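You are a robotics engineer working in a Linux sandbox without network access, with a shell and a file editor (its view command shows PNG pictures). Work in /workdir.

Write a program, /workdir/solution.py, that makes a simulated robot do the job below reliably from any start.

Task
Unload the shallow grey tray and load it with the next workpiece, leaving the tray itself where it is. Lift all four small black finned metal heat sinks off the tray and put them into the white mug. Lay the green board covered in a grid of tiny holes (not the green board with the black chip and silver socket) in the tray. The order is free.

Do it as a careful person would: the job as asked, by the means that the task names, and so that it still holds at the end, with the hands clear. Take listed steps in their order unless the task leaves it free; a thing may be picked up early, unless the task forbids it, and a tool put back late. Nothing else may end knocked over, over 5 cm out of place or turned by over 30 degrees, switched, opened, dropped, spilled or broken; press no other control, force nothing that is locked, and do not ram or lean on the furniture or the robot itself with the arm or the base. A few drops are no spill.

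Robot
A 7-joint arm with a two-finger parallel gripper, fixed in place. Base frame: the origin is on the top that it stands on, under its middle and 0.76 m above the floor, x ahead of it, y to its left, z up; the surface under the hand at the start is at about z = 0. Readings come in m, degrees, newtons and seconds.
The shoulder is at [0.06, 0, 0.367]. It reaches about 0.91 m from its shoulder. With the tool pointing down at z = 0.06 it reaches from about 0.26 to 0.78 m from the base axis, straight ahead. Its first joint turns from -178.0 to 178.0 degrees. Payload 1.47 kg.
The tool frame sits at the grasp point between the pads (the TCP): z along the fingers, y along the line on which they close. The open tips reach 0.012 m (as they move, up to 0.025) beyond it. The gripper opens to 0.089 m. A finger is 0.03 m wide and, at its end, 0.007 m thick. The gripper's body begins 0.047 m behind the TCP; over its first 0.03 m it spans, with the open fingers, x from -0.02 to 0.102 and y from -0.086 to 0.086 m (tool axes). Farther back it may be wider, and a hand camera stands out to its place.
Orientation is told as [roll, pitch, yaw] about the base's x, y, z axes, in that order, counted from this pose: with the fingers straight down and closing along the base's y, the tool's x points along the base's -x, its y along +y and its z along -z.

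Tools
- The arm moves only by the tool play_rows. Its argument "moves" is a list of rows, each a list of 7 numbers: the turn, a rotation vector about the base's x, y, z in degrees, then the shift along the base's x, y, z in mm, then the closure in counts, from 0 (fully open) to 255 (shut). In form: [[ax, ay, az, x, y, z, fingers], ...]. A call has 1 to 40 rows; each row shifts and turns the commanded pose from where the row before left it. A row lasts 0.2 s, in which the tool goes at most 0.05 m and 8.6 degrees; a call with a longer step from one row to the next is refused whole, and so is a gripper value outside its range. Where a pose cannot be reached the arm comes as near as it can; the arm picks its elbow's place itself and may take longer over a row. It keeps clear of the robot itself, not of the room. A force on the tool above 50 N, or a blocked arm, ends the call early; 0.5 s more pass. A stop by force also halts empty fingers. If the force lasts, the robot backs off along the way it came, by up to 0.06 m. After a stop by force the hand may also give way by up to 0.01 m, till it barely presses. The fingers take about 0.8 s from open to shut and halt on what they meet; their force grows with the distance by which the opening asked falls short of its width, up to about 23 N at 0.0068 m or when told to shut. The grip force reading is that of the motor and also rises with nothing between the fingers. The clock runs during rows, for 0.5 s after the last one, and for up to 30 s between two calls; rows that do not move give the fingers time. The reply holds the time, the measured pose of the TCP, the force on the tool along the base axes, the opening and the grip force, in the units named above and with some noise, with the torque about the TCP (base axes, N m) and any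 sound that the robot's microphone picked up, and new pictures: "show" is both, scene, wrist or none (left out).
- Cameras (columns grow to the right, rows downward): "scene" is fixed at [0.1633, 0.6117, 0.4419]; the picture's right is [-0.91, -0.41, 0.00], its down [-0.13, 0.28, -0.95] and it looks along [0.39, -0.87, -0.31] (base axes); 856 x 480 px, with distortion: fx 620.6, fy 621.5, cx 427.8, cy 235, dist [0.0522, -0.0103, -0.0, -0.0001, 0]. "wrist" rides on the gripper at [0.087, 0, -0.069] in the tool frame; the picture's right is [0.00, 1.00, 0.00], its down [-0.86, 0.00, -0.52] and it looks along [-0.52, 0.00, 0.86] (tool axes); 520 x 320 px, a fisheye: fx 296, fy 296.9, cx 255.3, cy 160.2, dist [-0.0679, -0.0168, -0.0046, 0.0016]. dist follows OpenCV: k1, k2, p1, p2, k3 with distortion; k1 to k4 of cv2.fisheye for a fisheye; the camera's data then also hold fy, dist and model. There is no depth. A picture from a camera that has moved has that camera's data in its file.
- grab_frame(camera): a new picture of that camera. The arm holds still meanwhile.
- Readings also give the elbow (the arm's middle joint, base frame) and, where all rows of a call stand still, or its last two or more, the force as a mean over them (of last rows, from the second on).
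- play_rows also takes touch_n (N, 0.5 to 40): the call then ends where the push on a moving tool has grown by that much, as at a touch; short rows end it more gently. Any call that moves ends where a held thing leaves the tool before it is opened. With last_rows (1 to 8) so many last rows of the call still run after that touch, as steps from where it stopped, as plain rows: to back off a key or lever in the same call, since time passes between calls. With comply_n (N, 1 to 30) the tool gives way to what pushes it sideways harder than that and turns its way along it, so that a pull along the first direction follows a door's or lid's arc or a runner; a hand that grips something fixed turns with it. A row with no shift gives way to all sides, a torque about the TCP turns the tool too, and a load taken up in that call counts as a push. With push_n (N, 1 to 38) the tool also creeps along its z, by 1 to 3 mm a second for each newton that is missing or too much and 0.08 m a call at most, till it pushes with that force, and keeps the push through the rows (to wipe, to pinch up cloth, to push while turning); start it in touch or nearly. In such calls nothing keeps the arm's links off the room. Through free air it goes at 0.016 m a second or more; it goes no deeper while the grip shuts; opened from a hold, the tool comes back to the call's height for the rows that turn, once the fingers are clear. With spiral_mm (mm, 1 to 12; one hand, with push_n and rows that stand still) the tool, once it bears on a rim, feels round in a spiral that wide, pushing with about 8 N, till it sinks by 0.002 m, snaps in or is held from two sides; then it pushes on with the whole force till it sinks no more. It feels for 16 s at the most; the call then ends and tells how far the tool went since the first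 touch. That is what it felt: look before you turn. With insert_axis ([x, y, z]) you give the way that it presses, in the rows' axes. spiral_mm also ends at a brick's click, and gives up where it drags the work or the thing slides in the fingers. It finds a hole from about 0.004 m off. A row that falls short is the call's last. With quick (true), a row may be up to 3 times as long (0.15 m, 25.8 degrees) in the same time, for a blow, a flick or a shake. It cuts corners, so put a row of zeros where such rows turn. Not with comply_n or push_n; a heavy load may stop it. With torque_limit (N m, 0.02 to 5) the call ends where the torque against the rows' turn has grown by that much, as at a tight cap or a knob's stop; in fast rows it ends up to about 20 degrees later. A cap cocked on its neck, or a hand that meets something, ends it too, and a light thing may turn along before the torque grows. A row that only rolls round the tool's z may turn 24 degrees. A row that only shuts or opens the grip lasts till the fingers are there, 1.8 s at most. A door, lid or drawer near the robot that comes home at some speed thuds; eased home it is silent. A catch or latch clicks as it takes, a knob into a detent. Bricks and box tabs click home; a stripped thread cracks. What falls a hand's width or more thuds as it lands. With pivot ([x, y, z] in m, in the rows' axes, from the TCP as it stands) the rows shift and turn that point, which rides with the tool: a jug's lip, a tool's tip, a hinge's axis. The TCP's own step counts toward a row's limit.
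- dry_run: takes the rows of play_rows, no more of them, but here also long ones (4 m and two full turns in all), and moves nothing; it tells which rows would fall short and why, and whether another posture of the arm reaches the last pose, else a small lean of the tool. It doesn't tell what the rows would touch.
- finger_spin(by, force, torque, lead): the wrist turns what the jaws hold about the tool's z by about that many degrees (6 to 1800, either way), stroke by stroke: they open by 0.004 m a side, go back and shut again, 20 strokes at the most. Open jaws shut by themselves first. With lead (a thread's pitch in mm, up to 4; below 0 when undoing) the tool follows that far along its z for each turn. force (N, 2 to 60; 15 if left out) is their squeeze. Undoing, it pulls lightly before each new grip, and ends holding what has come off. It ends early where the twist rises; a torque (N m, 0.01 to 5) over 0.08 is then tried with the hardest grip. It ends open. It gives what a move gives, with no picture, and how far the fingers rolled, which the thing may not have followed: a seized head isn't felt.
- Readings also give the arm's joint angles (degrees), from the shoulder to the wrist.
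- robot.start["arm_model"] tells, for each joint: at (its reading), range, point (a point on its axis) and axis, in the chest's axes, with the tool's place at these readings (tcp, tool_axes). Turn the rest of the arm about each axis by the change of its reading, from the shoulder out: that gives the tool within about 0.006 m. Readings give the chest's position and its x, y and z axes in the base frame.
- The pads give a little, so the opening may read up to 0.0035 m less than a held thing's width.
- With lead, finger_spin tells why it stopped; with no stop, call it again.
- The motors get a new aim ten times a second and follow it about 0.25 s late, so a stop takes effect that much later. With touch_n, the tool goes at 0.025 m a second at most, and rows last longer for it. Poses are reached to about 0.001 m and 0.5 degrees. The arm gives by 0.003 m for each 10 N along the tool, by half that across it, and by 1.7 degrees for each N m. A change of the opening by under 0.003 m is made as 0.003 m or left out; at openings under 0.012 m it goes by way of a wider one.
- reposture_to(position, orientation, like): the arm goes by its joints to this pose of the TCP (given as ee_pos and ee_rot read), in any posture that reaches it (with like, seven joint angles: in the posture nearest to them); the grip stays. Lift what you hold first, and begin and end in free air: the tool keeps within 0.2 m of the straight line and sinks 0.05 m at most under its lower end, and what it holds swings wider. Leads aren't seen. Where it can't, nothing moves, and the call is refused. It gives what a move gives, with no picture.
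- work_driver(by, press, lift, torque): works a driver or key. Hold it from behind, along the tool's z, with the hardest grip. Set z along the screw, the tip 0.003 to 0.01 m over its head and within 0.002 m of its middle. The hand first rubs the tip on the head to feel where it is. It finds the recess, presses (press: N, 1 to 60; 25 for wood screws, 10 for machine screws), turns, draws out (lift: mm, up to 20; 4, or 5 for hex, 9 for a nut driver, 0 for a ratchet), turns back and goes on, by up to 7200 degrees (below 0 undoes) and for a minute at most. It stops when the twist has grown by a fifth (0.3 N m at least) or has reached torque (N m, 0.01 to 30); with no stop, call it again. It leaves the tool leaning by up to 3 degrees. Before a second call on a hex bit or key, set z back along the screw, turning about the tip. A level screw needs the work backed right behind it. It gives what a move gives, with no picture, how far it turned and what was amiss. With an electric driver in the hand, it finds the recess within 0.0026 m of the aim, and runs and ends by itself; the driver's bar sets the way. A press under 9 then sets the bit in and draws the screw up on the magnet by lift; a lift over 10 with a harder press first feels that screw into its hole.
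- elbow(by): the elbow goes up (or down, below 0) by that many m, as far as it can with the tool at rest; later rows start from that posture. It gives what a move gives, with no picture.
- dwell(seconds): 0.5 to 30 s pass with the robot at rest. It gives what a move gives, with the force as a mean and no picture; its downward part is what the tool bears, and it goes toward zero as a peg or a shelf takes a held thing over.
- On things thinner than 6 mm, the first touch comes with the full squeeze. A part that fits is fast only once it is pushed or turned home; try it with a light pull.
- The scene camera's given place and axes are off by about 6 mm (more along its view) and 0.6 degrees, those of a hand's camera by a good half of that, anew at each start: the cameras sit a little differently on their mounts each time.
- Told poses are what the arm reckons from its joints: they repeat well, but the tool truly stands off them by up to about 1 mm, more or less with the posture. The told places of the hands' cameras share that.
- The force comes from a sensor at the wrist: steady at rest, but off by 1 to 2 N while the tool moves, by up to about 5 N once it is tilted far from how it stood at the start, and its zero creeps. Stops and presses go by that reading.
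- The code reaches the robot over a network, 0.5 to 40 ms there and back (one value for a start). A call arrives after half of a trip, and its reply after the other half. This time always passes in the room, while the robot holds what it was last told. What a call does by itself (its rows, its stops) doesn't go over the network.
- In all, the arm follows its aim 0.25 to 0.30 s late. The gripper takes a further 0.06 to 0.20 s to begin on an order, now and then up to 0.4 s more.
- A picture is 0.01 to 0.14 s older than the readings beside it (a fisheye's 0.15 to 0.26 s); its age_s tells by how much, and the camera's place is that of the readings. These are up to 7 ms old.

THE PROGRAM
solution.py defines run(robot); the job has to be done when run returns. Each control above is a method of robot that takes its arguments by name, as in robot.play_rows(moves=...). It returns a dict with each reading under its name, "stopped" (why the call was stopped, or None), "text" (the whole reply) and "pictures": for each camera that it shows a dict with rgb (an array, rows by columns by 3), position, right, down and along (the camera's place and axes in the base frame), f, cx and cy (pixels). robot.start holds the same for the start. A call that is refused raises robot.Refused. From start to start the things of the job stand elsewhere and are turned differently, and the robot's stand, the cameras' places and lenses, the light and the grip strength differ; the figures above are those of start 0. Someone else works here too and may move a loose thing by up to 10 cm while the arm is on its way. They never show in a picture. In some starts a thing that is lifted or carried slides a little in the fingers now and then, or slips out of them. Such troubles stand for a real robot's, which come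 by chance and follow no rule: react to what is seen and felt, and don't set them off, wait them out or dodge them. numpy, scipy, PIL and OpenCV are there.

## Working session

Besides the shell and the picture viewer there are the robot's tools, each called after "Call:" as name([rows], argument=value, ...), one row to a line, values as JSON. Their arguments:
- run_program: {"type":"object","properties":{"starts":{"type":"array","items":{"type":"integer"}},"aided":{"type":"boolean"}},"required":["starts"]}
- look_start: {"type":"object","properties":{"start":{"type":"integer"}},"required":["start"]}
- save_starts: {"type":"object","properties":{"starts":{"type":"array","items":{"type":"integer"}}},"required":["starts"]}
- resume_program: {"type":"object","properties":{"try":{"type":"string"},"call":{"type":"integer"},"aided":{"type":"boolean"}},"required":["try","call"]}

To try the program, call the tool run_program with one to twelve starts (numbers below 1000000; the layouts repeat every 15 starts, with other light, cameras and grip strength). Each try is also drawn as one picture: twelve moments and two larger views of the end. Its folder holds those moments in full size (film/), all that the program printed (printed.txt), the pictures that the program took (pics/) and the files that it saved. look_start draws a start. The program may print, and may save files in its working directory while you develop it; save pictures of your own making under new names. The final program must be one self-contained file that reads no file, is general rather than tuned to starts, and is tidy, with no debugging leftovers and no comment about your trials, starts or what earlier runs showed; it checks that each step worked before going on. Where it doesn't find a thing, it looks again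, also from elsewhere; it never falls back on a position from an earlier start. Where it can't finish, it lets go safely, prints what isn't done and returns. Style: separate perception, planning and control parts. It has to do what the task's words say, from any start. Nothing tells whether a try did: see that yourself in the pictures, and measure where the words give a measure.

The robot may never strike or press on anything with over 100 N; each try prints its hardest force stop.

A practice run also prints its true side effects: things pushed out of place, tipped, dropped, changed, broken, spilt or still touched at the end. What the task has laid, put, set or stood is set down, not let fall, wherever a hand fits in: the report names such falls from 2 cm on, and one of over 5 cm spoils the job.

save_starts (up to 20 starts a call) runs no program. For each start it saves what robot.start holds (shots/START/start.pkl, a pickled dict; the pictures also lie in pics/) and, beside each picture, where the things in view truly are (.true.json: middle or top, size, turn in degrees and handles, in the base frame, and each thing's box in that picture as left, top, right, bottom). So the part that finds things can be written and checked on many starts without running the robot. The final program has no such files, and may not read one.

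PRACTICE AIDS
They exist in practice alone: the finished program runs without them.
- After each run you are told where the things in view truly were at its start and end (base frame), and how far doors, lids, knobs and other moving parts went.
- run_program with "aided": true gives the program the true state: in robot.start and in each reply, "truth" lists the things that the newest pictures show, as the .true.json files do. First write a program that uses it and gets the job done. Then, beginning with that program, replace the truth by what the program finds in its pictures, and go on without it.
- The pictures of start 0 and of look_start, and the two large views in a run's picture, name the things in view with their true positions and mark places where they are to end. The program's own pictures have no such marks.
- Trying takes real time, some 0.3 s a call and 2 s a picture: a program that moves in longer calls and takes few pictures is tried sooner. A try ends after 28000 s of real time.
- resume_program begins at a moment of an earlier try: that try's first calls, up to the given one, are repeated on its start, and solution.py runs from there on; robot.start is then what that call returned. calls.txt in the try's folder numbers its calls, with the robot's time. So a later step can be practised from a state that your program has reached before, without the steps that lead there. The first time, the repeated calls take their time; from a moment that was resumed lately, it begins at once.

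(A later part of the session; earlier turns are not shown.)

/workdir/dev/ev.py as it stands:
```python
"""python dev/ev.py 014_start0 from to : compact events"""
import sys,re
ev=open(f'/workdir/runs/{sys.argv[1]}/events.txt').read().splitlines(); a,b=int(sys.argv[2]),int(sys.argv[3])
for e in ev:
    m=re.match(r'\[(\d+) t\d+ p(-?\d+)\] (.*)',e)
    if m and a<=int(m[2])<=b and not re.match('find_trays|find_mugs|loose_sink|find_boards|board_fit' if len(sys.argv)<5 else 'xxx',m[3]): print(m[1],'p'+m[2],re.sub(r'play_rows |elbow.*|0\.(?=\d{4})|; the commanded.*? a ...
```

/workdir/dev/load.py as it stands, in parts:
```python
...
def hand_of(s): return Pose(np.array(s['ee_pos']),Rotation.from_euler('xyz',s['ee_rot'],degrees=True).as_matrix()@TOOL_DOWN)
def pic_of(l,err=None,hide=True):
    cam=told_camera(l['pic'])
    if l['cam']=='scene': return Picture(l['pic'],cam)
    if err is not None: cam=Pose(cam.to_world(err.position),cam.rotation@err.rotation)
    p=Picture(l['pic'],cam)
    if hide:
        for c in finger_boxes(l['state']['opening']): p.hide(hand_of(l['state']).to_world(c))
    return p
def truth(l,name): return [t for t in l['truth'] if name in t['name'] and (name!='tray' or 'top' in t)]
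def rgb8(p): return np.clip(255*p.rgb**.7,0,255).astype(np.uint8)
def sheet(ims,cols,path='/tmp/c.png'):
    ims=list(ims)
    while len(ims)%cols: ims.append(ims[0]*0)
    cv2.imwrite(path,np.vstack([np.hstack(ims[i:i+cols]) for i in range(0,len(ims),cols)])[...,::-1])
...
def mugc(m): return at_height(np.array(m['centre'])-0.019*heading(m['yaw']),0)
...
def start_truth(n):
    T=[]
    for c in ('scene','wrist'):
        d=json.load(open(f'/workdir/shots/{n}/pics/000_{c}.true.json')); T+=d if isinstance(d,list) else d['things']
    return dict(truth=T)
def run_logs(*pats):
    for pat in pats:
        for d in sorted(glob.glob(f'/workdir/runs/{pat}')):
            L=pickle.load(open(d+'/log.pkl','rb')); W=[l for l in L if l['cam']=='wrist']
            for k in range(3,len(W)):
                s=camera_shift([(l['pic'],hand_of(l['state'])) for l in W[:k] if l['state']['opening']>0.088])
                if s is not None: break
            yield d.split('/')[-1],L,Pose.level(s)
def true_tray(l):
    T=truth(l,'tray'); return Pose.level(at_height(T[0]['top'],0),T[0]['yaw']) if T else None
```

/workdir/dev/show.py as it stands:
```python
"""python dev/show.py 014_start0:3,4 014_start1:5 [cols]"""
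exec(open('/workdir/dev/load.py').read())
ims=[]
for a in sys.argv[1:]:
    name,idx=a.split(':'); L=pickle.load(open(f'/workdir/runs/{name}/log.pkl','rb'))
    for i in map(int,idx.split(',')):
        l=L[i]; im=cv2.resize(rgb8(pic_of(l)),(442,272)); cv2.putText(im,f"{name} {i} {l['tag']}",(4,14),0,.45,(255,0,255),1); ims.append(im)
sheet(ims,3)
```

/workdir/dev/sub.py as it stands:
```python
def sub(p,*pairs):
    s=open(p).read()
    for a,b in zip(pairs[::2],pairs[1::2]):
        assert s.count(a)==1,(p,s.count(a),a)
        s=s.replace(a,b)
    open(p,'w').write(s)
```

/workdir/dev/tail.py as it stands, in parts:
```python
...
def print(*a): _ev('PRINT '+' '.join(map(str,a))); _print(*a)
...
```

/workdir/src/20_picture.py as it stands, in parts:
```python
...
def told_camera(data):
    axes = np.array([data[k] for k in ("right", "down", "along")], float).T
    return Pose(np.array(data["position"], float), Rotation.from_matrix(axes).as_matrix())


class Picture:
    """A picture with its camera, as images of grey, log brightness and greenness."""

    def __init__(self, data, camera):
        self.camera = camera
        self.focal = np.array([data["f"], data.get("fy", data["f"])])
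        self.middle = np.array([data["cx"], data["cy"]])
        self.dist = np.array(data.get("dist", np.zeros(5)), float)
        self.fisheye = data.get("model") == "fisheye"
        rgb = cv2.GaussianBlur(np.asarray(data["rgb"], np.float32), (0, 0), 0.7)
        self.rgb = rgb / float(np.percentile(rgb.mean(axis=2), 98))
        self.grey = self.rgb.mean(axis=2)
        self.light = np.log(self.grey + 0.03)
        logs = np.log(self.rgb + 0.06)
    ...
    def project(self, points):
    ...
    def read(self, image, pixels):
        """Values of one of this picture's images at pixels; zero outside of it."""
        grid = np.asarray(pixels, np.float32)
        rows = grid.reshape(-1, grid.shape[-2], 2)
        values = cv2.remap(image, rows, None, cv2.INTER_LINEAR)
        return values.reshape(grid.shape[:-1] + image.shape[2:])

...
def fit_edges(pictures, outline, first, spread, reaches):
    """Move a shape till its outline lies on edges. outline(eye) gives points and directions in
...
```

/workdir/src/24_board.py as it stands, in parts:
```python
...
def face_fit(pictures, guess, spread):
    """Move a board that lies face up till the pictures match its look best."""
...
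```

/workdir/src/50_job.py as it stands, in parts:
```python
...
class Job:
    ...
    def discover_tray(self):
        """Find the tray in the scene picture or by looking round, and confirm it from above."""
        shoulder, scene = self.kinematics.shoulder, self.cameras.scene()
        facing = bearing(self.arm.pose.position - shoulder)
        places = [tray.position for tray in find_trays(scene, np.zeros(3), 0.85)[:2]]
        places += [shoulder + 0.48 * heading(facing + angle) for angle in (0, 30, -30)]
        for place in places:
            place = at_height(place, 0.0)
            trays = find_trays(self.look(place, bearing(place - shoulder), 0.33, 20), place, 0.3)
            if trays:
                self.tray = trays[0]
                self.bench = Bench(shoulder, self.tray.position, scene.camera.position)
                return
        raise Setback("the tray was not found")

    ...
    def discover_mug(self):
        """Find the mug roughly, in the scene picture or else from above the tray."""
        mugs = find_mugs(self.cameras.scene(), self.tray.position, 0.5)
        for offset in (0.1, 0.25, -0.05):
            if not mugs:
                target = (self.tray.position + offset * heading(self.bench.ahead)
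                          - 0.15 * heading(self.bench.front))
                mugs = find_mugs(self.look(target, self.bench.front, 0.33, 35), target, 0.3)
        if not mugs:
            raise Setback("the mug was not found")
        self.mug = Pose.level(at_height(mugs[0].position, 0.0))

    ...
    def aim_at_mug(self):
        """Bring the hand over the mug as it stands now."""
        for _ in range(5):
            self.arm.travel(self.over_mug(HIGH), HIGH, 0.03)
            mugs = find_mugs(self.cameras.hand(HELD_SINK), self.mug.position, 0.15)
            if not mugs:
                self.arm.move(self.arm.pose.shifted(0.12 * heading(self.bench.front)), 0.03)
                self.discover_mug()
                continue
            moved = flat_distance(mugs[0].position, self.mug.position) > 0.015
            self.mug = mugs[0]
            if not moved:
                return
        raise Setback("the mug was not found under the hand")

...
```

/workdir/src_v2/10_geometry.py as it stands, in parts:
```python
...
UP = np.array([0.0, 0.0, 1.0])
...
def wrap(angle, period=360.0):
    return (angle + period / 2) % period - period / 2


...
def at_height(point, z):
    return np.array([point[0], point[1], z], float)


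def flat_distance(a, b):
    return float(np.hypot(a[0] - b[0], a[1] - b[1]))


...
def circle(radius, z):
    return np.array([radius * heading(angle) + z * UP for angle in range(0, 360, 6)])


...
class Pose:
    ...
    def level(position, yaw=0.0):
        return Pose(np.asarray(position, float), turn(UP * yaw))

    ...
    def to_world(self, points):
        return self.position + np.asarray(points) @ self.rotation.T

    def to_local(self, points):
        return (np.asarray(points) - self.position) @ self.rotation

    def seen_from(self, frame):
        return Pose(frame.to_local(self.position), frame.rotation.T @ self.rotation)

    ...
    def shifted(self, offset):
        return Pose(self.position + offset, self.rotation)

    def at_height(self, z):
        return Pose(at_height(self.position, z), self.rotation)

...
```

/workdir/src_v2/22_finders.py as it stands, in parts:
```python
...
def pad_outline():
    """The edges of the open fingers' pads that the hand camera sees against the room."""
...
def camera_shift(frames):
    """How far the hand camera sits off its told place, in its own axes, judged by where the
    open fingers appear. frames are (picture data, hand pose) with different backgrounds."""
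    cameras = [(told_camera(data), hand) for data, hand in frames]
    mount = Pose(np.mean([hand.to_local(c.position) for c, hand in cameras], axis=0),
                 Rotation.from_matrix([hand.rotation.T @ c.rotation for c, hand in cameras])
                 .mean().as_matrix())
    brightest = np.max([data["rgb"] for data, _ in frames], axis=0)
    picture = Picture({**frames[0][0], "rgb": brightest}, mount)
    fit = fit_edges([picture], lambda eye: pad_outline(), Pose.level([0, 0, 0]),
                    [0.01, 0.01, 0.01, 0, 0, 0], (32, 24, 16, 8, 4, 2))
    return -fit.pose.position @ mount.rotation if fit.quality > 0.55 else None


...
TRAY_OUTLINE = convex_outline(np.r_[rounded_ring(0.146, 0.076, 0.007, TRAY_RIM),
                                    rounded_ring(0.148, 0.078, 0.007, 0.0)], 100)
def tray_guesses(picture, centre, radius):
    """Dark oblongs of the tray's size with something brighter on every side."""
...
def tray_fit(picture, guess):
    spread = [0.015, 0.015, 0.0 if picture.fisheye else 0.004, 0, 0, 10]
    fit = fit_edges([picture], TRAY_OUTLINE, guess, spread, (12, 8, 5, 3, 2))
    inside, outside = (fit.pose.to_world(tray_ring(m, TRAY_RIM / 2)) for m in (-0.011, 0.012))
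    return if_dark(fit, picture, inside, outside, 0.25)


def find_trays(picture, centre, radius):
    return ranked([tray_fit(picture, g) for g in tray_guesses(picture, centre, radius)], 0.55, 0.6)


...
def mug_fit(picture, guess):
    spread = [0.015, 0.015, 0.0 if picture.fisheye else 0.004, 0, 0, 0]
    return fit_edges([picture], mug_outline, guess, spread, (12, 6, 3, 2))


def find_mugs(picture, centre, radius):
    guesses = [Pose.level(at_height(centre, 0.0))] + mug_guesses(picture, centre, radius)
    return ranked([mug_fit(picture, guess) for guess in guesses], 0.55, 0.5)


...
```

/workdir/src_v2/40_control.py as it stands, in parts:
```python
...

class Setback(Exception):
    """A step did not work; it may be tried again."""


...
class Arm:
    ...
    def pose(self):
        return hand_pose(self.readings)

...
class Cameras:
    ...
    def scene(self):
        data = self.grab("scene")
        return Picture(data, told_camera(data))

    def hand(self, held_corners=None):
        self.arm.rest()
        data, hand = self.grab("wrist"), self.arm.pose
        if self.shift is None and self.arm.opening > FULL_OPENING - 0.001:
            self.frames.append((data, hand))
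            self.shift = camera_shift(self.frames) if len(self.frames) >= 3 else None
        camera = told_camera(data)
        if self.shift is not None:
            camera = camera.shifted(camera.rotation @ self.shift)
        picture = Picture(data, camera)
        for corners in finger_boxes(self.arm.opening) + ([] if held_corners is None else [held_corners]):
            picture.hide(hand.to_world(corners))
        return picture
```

```bash
cd /workdir && grep -h "camera_shift" runs/01[34]_start1/events.txt; python dev/ev.py 014_start1 36 60 all | grep -v "find_boards\|way_out" | cut -c1-140 | head -60
```

```text
[11 t13 p3] camera_shift -> [-0.0006  0.0013  0.0012]
[11 t13 p3] camera_shift -> [-0.0009  0.0011  0.0015]
184 p39 board_fit -> F(P(6168,5847,0169 y53 t1) q0.86 v1.00)
184 p39 board_fit -> F(P(6377,6517,0286 y134 t9) q0.63 v0.73)
184 p39 board_fit -> F(P(6168,5847,0168 y53 t1) q0.86 v1.00)
184 p39 board_fit -> F(P(6118,5911,0104 y144 t32) q0.64 v1.00)
184 p39 board_fit -> F(P(6168,5847,0169 y53 t1) q0.86 v1.00)
184 p39 board_fit -> F(P(6335,6454,0166 y51 t19) q0.61 v1.00)
184 p39 locate_board -> [P(6168,5847,0169 y53 t1) [pic pic pic]]
184 p39 untried -> G(P(5987,5603,0420 y148 t18) o0.014 c1.16)
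187 p40 board_fit -> F(P(6166,5850,0111 y54 t9) q0.71 v1.00)
187 p40 untried -> G(P(6052,6099,0396 y144 t36) o0.014 c3.16)
190 p40 feel -> 0008
191 p40 stopped in row 11: the force on the tool changed by as much as was ask at [0.605 0.609 0.041] o=0145 
191 p40 feel -> 0016
192 p40 grip -> False o=0.0
194 p40 PRINT Setback: the grasp missed.
209 p44 board_fit -> F(P(6193,5895,0169 y50 t2) q0.85 v1.00)
209 p44 board_fit -> F(P(6386,6533,0278 y135 t9) q0.62 v0.77)
209 p44 board_fit -> F(P(6193,5894,0169 y50 t1) q0.85 v1.00)
209 p44 board_fit -> F(P(6374,6619,0124 y131 t9) q0.58 v0.80)
209 p44 board_fit -> F(P(6193,5895,0169 y50 t2) q0.85 v1.00)
209 p44 board_fit -> F(P(6391,5782,-0284 y139 t38) q0.30 v1.00)
209 p44 locate_board -> [P(6193,5895,0169 y50 t2) [pic pic pic]]
209 p44 untried -> G(P(5889,5749,0419 y145 t19) o0.014 c2.31)
212 p45 board_fit -> F(P(6174,5917,0089 y50 t8) q0.70 v1.00)
212 p45 untried -> G(P(5768,5853,0339 y145 t20) o0.014 c5.07)
215 p45 feel -> 0008
216 p45 stopped in row 10: the force on the tool changed by as much as was ask at [0.575 0.583 0.038] o=0141 
216 p45 feel -> 0047
217 p45 grip -> True o=0.004
220 p45 INJECTED the held thing left the tool at [0.493 0.505 0.091] o=0.0 
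220 p45 PRINT Setback: it slipped out of the fingers.
235 p49 board_fit -> F(P(5937,5674,0183 y60 t3) q0.87 v0.99)
235 p49 board_fit -> F(P(6386,6594,0119 y138 t11) q0.61 v0.34)
235 p49 board_fit -> F(P(5937,5673,0184 y60 t3) q0.87 v0.99)
235 p49 board_fit -> F(P(6037,5625,0047 y152 t42) q0.66 v1.00)
235 p49 board_fit -> F(P(5938,5675,0184 y60 t2) q0.87 v1.00)
235 p49 board_fit -> F(P(6353,6473,0167 y51 t18) q0.57 v0.43)
235 p49 locate_board -> [P(5937,5674,0183 y60 t3) [pic pic pic]]
235 p49 untried -> G(P(6024,5827,0427 y146 t25) o0.014 c1.38)
238 p50 board_fit -> F(P(5905,5699,0086 y61 t8) q0.78 v1.00)
238 p50 untried -> G(P(6191,5735,0373 y143 t26) o0.014 c3.45)
241 p50 feel -> 0013
242 p50 feel -> 0019
243 p50 grip -> True o=0032
245 p50 stopped in row 4: the held thing left the tool [0.614 0.578 0.073] o=0.0 
245 p50 PRINT Setback: it slipped out of the fingers.
259 p54 board_fit -> F(P(6024,5934,0187 y59 t5) q0.88 v1.00)
259 p54 board_fit -> F(P(6127,5886,0042 y151 t39) q0.65 v1.00)
259 p54 board_fit -> F(P(6024,5933,0187 y59 t4) q0.88 v1.00)
259 p54 board_fit -> F(P(6024,5934,0186 y59 t5) q0.88 v1.00)
259 p54 board_fit -> F(P(6340,6464,0161 y51 t23) q0.59 v0.90)
259 p54 locate_board -> [P(6024,5934,0187 y59 t5) [pic pic pic]]
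259 p54 untried -> G(P(5870,5675,0440 y154 t17) o0.014 c1.18)
262 p55 board_fit -> F(P(6014,5939,0132 y61 t14) q0.68 v1.00)
262 p55 untried -> G(P(5908,5628,0354 y161 t27) o0.014 c2.04)
267 p55 feel -> 0010
268 p55 stopped in row 11: the force on the tool changed by as much as was ask at [0.592 0.562 0.038] o=0137 
268 p55 feel -> 0031
269 p55 grip -> True o=0023
274 p56 tray_fit -> F(P(3461,3366,0000 y135 t0) q0.75 v0.56)
```

```bash
cd /workdir && cat > /tmp/c1.py <<'EOF'
exec(open('dev/load.py').read())
def true_board(l):
    t=truth(l,'perforated')
    return Pose.level(np.array(t[0]['centre'])-0.0018*UP,t[0]['yaw']) if t and t[0]['tilt']<2 else None
for name,L,err in run_logs(*sys.argv[1:]):
    print(name,np.round(1000*err.position,1), {k:L[1]['pic'][k] for k in('f','fy','cx','cy','dist')})
    for i,l in enumerate(L):
        if l['cam']!='wrist': continue
        p=pic_of(l,err); tr=true_tray(l); b=true_board(l)
        if tr is not None and l['tag'] in('look_at_tray','discover_tray','measure_camera') and i<9:
            f=fit_edges([p],TRAY_OUTLINE,tr,[.015,.015,.015,0,0,10],(5,3,2,2)); print(i,'tray ',np.round(1000*(f.pose.position-tr.position)@p.camera.rotation,1),round(f.quality,2),'at',np.round(p.camera.to_local(tr.position),2))
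        if b is not None and l['tag'] in('locate_board','survey','pick_board','close_look_at_board') and 36<=i<46:
            f=face_fit([p],b,[.006,.006,.01,0,0,10])
            if f.visible>.8: print(i,'board',np.round(1000*(f.pose.position-b.position)@p.camera.rotation,1),round(f.quality,2),'at',np.round(p.camera.to_local(b.position),2),l['tag'])
EOF
python /tmp/c1.py 014_start1 014_start4; python dev/show.py 014_start1:37,40,45 014_start4:38,41,2
```

```text
014_start1 [-0.9  1.1  1.5] {'f': 296.0, 'fy': 296.9, 'cx': 255.3, 'cy': 160.2, 'dist': array([-0.068, -0.017, -0.005,  0.002])}
1 tray  [ 2.8 -2.9 -9.7] 0.82 at [ 0.01 -0.01  0.33]
2 tray  [ 2.2 -2.3 -7.7] 0.8 at [0.   0.   0.26]
3 tray  [ 2.2 -3.  -8.5] 0.85 at [0.   0.   0.33]
5 tray  [ 1.7 -2.3 -6.8] 0.83 at [0.   0.   0.26]
6 tray  [ 1.4 -2.4 -5.8] 0.88 at [0.   0.   0.33]
8 tray  [ 1.7 -2.3 -6.4] 0.89 at [0.   0.   0.26]
36 board [ 3.8 -4.4 -0.4] 0.86 at [ 0.04 -0.08  0.29] locate_board
37 board [ 2.9 -2.2 -3.8] 0.86 at [-0.    0.01  0.21] locate_board
38 board [ 2.5 -3.1 -3.7] 0.87 at [-0.   -0.04  0.21] survey
39 board [ 3.2 -2.1 -5.2] 0.87 at [0.04 0.   0.21] survey
40 board [ 3.  -1.7 -5.5] 0.84 at [ 0.02 -0.04  0.22] pick_board
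41 board [ 3.4 -5.4  0.7] 0.88 at [ 0.04 -0.09  0.29] locate_board
42 board [ 2.  -2.2 -4.6] 0.85 at [-0.    0.    0.21] locate_board
43 board [ 2.4 -3.2 -3.9] 0.86 at [-0.   -0.04  0.21] survey
44 board [ 2.1 -2.4 -5.2] 0.85 at [0.04 0.   0.21] survey
45 board [ 3.3 -2.5 -6.6] 0.8 at [ 0.02 -0.02  0.23] pick_board
014_start4 [0.5 0.4 3.5] {'f': 296.0, 'fy': 296.9, 'cx': 255.3, 'cy': 160.2, 'dist': array([-0.068, -0.017, -0.005,  0.002])}
1 tray  [-1.  -0.3 -1.2] 0.89 at [-0.    0.01  0.33]
2 tray  [-1.6  0.2 -1.7] 0.83 at [0.   0.   0.26]
3 tray  [-0.6  2.3  0.3] 0.94 at [0.06 0.05 0.29]
5 tray  [-1.9  0.4 -0.2] 0.92 at [0.   0.   0.26]
7 tray  [-2.4  0.2 -0.5] 0.86 at [0.   0.   0.26]
37 board [-2.1 -5.1 11.4] 0.88 at [ 0.01 -0.1   0.28] locate_board
38 board [-2.2  0.   3.3] 0.86 at [0.   0.   0.21] locate_board
39 board [-2.9 -1.7  4.4] 0.89 at [ 0.   -0.03  0.21] survey
40 board [-1.6 -0.   2.1] 0.83 at [0.04 0.   0.21] survey
41 board [ 2.2 -2.8 -0.6] 0.83 at [ 0.01 -0.02  0.23] pick_board
```

View /tmp/c.png

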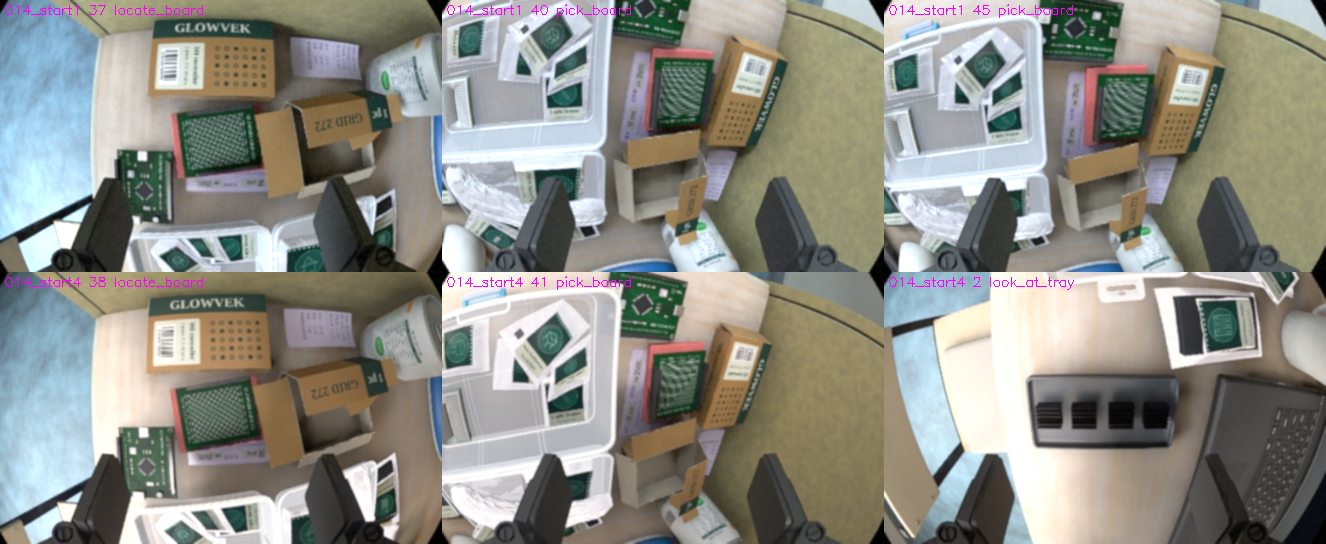

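```bash
cd /workdir && cat > /tmp/c2.py <<'EOF'
exec(open('dev/load.py').read())
seen=set(); ims=[]; D=[]
for name,L,err in run_logs('014_start*','013_start*','011_start*','010_start*'):
    st=int(name.split('start')[1])
    if st in seen: continue
    seen.add(st); E=[]
    for i,l in enumerate(L):
        tr=true_tray(l)
        if l['cam']=='wrist' and tr is not None and l['tag']=='look_at_tray':
            p=pic_of(l,err); f=fit_edges([p],TRAY_OUTLINE,tr,[.015,.015,.015,0,0,10],(5,3,2,2)); E.append(1000*(f.pose.position-tr.position)@p.camera.rotation)
    frames=[(l['pic'],hand_of(l['state'])) for l in L if l['cam']=='wrist' and l['state']['opening']>0.088]
    cameras=[(told_camera(d),h) for d,h in frames]; mount=cameras[0][0].seen_from(cameras[0][1])
    D.append(dict(st=st,frames=frames[:12],err=err.position,res=np.median(E,0)/1000))
    pic=Picture({**frames[0][0],'rgb':np.max([d['rgb'] for d,_ in frames[:3]],axis=0)},mount)
    fit=fit_edges([pic],lambda eye:pad_outline(),Pose.level([0,0,0]),[.01,.01,.01,0,0,0],(32,24,16,8,4,2))
    print(st,'shift',np.round(1000*err.position,1),'resid',np.round(np.median(E,0),1),'q',round(fit.quality,2))
    if st in(1,4,0):
        im=cv2.resize(rgb8(pic),None,fx=3,fy=3,interpolation=cv2.INTER_CUBIC)
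        for q in pic.project(fit.pose.to_world(pad_outline()[0])): cv2.circle(im,tuple(int(round((v+.5)*3*16-8)) for v in q),18,(255,255,0),-1,cv2.LINE_AA,4)
        ims.append(im[560:960,150:1400])
pickle.dump(D,open('/tmp/cal.pkl','wb')); sheet(ims,1)
EOF
python /tmp/c2.py
```

```text
0 shift [-1.5  1.6  3.3] resid [ 0.1 -1.2 -0.1] q 1.0
1 shift [-0.9  1.1  1.5] resid [ 1.8 -2.3 -6.4] q 0.69
2 shift [ 2.1  0.8 -2.8] resid [-0.5  0.8 -1.5] q 1.0
3 shift [-0.   3.3 -8.1] resid [-0.9 -0.3 -0.9] q 1.0
4 shift [0.5 0.4 3.5] resid [-2.2  0.4  0.1] q 1.0
5 shift [ 3.3  0.9 -8.5] resid [-0.1 -0.7 -1.7] q 1.0
10 shift [1.3 0.9 2.9] resid [ 0.7 -0.   0.3] q 1.0
15 shift [1.3 3.4 5.9] resid [-1.  -0.4 -0.1] q 1.0
6 shift [-0.6 -1.  -5.1] resid [-0.3  0.4  0.1] q 1.0
7 shift [ 1.1 -0.6  2.2] resid [-1.2  0.6 -0.8] q 1.0
8 shift [  1.9   3.  -11.3] resid [-1.4 -0.8 -1.4] q 1.0
9 shift [-0.4  1.3 -0.1] resid [-1.4 -0.2  0.2] q 1.0
17 shift [ 0.8  5.1 -2.5] resid [ 1.   0.2 -1. ] q 1.0
30 shift [ 3.5  6.2 -0.2] resid [-1.4  0.8 -1.5] q 1.0
11 shift [-3.5  1.6 -1.7] resid [-1.3 -0.2 -0.5] q 1.0
12 shift [ 2.  -3.   2.9] resid [-1.8 -0.5  0.4] q 1.0
13 shift [ 1.8 -0.2 -4.7] resid [ 0.7  0.2 -1.2] q 1.0
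14 shift [ 0.5  2.8 -4.7] resid [-0.2  0.2  0.6] q 1.0
16 shift [-1.4 -3.8  9.2] resid [-0.1 -0.2 -0.4] q 1.0
18 shift [ 2.8 -0.6 -3.3] resid [-0.7  1.  -2.7] q 1.0
```

View /tmp/c.png

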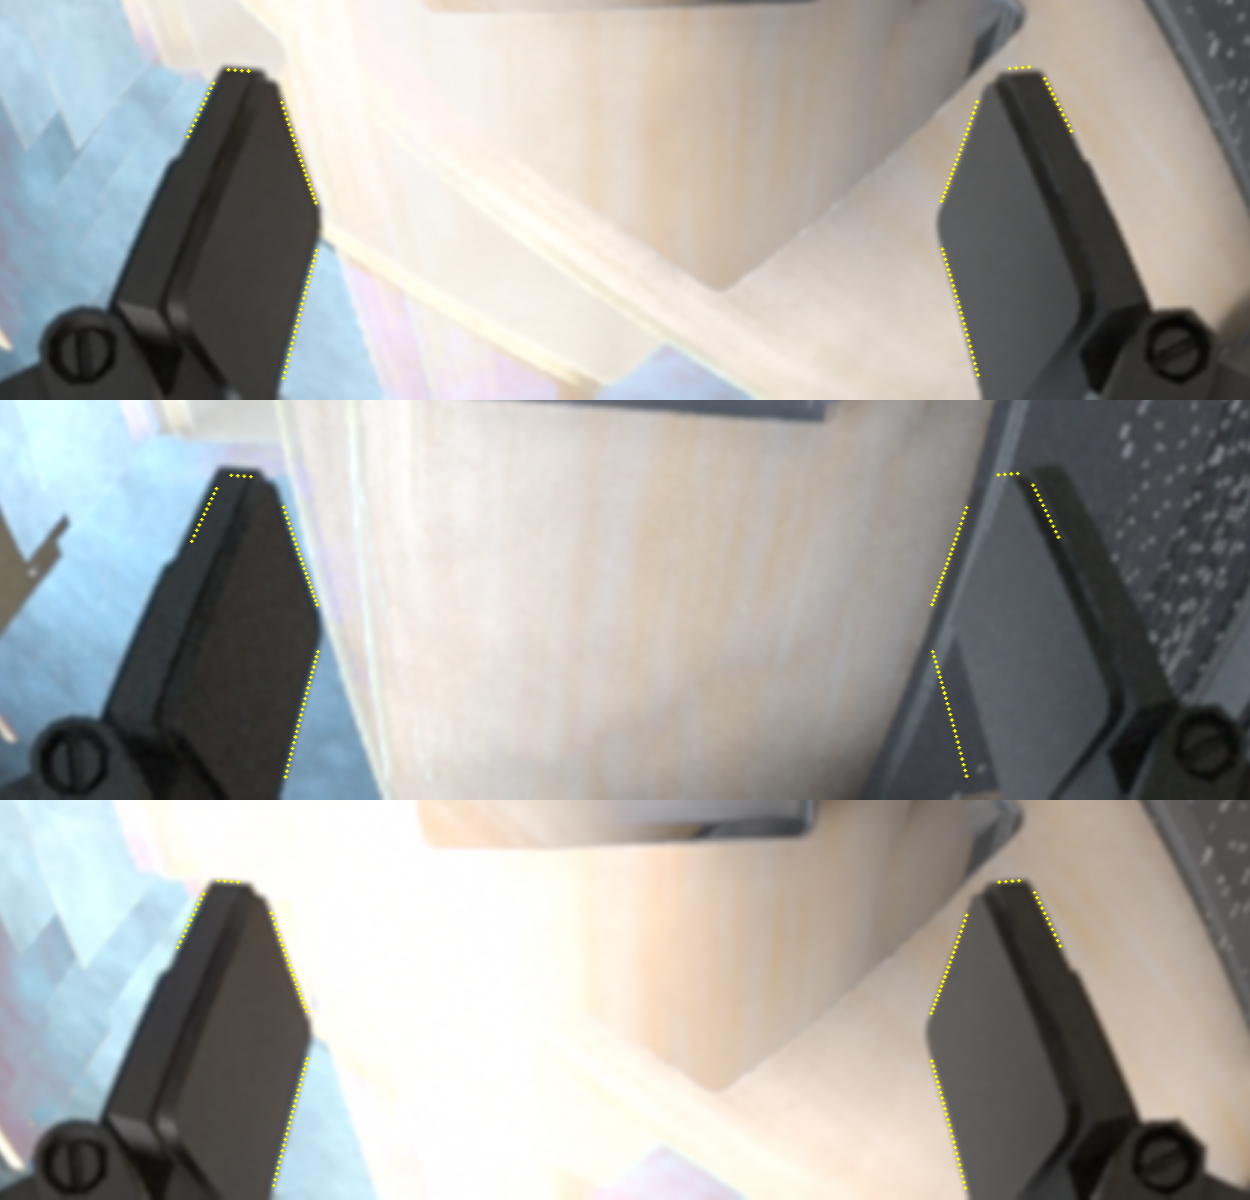

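```bash
cd /workdir && python - <<'EOF'
exec(open('dev/sub.py').read())
sub('src/22_finders.py','if fit.quality > 0.55 else None','if fit.quality > 0.92 else None')
EOF
head -12 runs/014_start1/events.txt | cut -c1-220; grep -c find_trays runs/01[34]_start*/events.txt | tr '\n' ' '; cat > /tmp/c3.py <<'EOF'
exec(open('dev/load.py').read())
for d in pickle.load(open('/tmp/cal.pkl','rb')):
    for k in range(3,12):
        s=camera_shift(d['frames'][:k])
        if s is not None: break
    print(d['st'],k,np.round(1000*(s-d['err']+d['res']),1),end=' | ')
EOF
python /tmp/c3.py
```

```text
[1 t0 p0] find_trays -> [P(0.3390,0.3311,-0.0016 y135 t0)]
[4 t7 p1] find_trays -> [P(0.3507,0.3348,0.0000 y135 t0)]
[6 t10 p1] reposture_to  at [0.369 0.354 0.158] o=0.0888 elbow [0.05 0.16 0.62]
[8 t11 p2] find_trays -> []
[11 t13 p3] camera_shift -> [-0.0009  0.0011  0.0015]
[11 t13 p3] find_trays -> [P(0.3489,0.3342,0.0000 y135 t0) P(0.3630,0.3204,0.0000 y135 t0)]
[12 t13 p4] find_mugs -> [P(0.5815,0.2262,-0.0013 y0 t0) P(0.5989,0.2221,-0.0062 y0 t0)]
[15 t16 p5] find_trays -> []
[18 t18 p6] find_trays -> [P(0.3482,0.3337,0.0000 y135 t0)]
[18 t18 p6] sinks_on -> [P(0.3627,0.3196,0.0115 y45 t0) P(0.3366,0.3457,0.0115 y45 t0) P(0.3116,0.3705,0.0115 y45 t0) P(0.3878,0.2943,0.0115 y42 t0)]
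[18 t18 p6] untried -> G(P(0.3116,0.3705,0.0316 y135 t0) o0.037 c-0.95)
[22 t27 p6] feel -> 0.0007
runs/013_start0/events.txt:7 runs/013_start1/events.txt:9 runs/013_start10/events.txt:7 runs/013_start15/events.txt:7 runs/013_start2/events.txt:7 runs/013_start3/events.txt:8 runs/013_start4/events.txt:7 runs/013_start5/events.txt:8 runs/013_start6/events.txt:7 runs/013_start7/events.txt:7 runs/013_start8/events.txt:8 runs/013_start9/events.txt:7 runs/014_start0/events.txt:12 runs/014_start1/events.txt:13 runs/014_start2/events.txt:9 runs/014_start3/events.txt:13 runs/014_start4/events.txt:11 runs/014_start5/events.txt:11 0 3 [ 0.1 -1.2 -0.1] | 1 7 [-0.4 -0.2 -0.7] | 2 3 [-0.5  0.8 -1.5] | 3 3 [-0.9 -0.3 -0.9] | 4 3 [-2.2  0.4  0.1] | 5 3 [-0.1 -0.7 -1.7] | 10 3 [ 0.7 -0.   0.3] | 15 3 [-1.  -0.4 -0.1] | 6 3 [-0.3  0.4  0.1] | 7 3 [-1.2  0.6 -0.8] | 8 3 [-1.4 -0.8 -1.4] | 9 3 [-1.4 -0.2  0.2] | 17 3 [ 1.   0.2 -1. ] | 30 3 [-1.4  0.8 -1.5] | 11 3 [-1.3 -0.2 -0.5] | 12 3 [-1.8 -0.5  0.4] | 13 3 [ 0.7  0.2 -1.2] | 14 3 [-0.2  0.2  0.6] | 16 3 [-0.1 -0.2 -0.4] | 18 3 [-0.7  1.  -2.7] | 
```

```bash
cd /workdir && cat > /tmp/c4.py <<'EOF'
exec(open('dev/load.py').read())
ims=[]
for name,L,err in run_logs('014_start1'):
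    for i in (2,5):
        l=L[i]; p=pic_of(l,err); tr=true_tray(l)
        G=tray_guesses(p,tr.position,0.2)
        for g in G[::5]: print(i,np.round(1000*g.seen_from(tr).position),round(wrap(g.yaw-tr.yaw,180)),end=' | ')
        fs=sorted([tray_fit(p,g) for g in G],key=lambda f:-f.quality); print()
        print([(round(float(f.quality),2),np.round(1000*f.pose.seen_from(tr).position).tolist()) for f in fs[:3]], tray_fit(p,tr).quality)
        ims.append(rgb8(p))
sheet(ims,2)
EOF
python /tmp/c4.py
```

```text
2 [11.  6.  0.] -8 | 2 [124. 141.   0.] 68 | 2 [212.  -8.   0.] -22 | 2 [-238.  -28.    0.] -60 | 
[(0.91, [-0.0, 0.0, 0.0]), (0.9, [-1.0, 0.0, 0.0]), (0.71, [16.0, 1.0, 0.0])] 0.9
5 [11.  6.  0.] 8 | 5 [124. 141.   0.] 68 | 5 [212.  -8.   0.] -15 | 5 [-238.  -28.    0.] -60 | 
[(0.94, [-1.0, 0.0, 0.0]), (0.73, [15.0, 0.0, 0.0]), (0.72, [15.0, 0.0, 0.0])] 0.91
```

View /tmp/c.png

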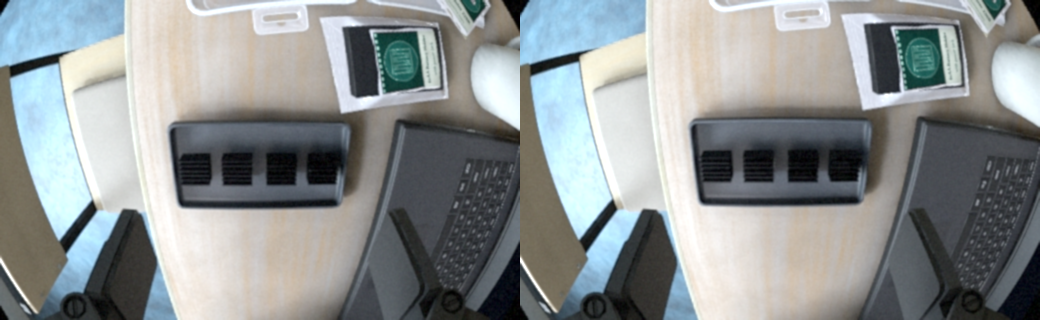

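```bash
cd /workdir && python - <<'EOF'
exec(open('dev/sub.py').read())
sub('src/20_picture.py','''    """A picture with its camera, as images of grey, log brightness and greenness."""

    def __init__(self, data, camera):
        self.camera = camera
''','''    """A picture as images of grey, log brightness and greenness, with its camera's pose and
    how far that may be off."""

    def __init__(self, data, camera, doubt=0.0):
        self.camera, self.doubt = camera, doubt
''')
sub('src/22_finders.py','''    spread = [0.015, 0.015, 0.0 if picture.fisheye else 0.004, 0, 0, 10]
''','''    spread = [0.015, 0.015, picture.doubt, 0, 0, 10]
''','''    spread = [0.015, 0.015, 0.0 if picture.fisheye else 0.004, 0, 0, 0]
''','''    spread = [0.015, 0.015, picture.doubt, 0, 0, 0]
''')
sub('src/40_control.py','return Picture(data, told_camera(data))','return Picture(data, told_camera(data), MOUNT_DOUBT)',
'''        if self.shift is not None:
            camera = camera.shifted(camera.rotation @ self.shift)
        picture = Picture(data, camera)
''','''        picture = (Picture(data, camera, MOUNT_DOUBT) if self.shift is None
                   else Picture(data, camera.shifted(camera.rotation @ self.shift)))
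''','''class Setback(Exception):''','''MOUNT_DOUBT = 0.004


class Setback(Exception):''')
sub('src/50_job.py','''                self.tray = trays[0]
                if not moved:''','''                self.tray = trays[0].at_height(0.0)
                if not moved:''','''            if trays:
                self.tray = trays[0]
                break''','''            if trays:
                self.tray = trays[0].at_height(0.0)
                break''','''        self.mug = Pose.level(at_height(mugs[0].position, 0.0))''','''        self.mug = mugs[0].at_height(0.0)''',
'''            self.mug = mugs[0]
            if not moved''','''            self.mug = mugs[0].at_height(0.0)
            if not moved''')
sub('dev/load.py',"if l['cam']=='scene': return Picture(l['pic'],cam)","if l['cam']=='scene': return Picture(l['pic'],cam,0.004)")
EOF
dev/inject.sh "()" "()" 0; cat > /tmp/s.py <<'EOF'
exec(open('dev/load.py').read())
for n in range(35):
    st=pickle.load(open(f'shots/{n}/start.pkl','rb')); d=st['pictures']['scene']; p=Picture(d,told_camera(d),0.004); T=start_truth(n)
    tr=true_tray(T); m=mugc(truth(T,'mug')[0])
    ts=find_trays(p,np.zeros(3),0.85); ms=find_mugs(p,tr.position,0.5)
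    print(n,[round(1000*flat_distance(t.position,tr.position)) for t in ts[:2]],[round(1000*flat_distance(t.position,m)) for t in ms[:2]],end=' | ')
EOF
python /tmp/s.py
```

```text
1523 solution.py
0 [7] [14] | 1 [7] [12] | 2 [16] [25] | 3 [8, 199] [10] | 4 [9] [9] | 5 [16, 183] [11] | 6 [10] [22] | 7 [13, 33] [15] | 8 [6] [6] | 9 [12] [14] | 10 [9] [7] | 11 [11] [9, 27] | 12 [2] [4] | 13 [27] [29] | 14 [6] [9] | 15 [2] [3] | 16 [4] [10] | 17 [11, 202] [13, 12] | 18 [8, 24] [5] | 19 [11, 23] [10, 27] | 20 [7, 24] [11] | 21 [15] [19] | 22 [7] [6] | 23 [7] [12, 76] | 24 [25, 400] [53, 13] | 25 [8] [9] | 26 [7] [11] | 27 [4] [16, 53] | 28 [6] [6] | 29 [17, 30] [26] | 30 [11] [60, 426] | 31 [11] [15] | 32 [3] [] | 33 [4] [3] | 34 [3] [6, 15] | 
```

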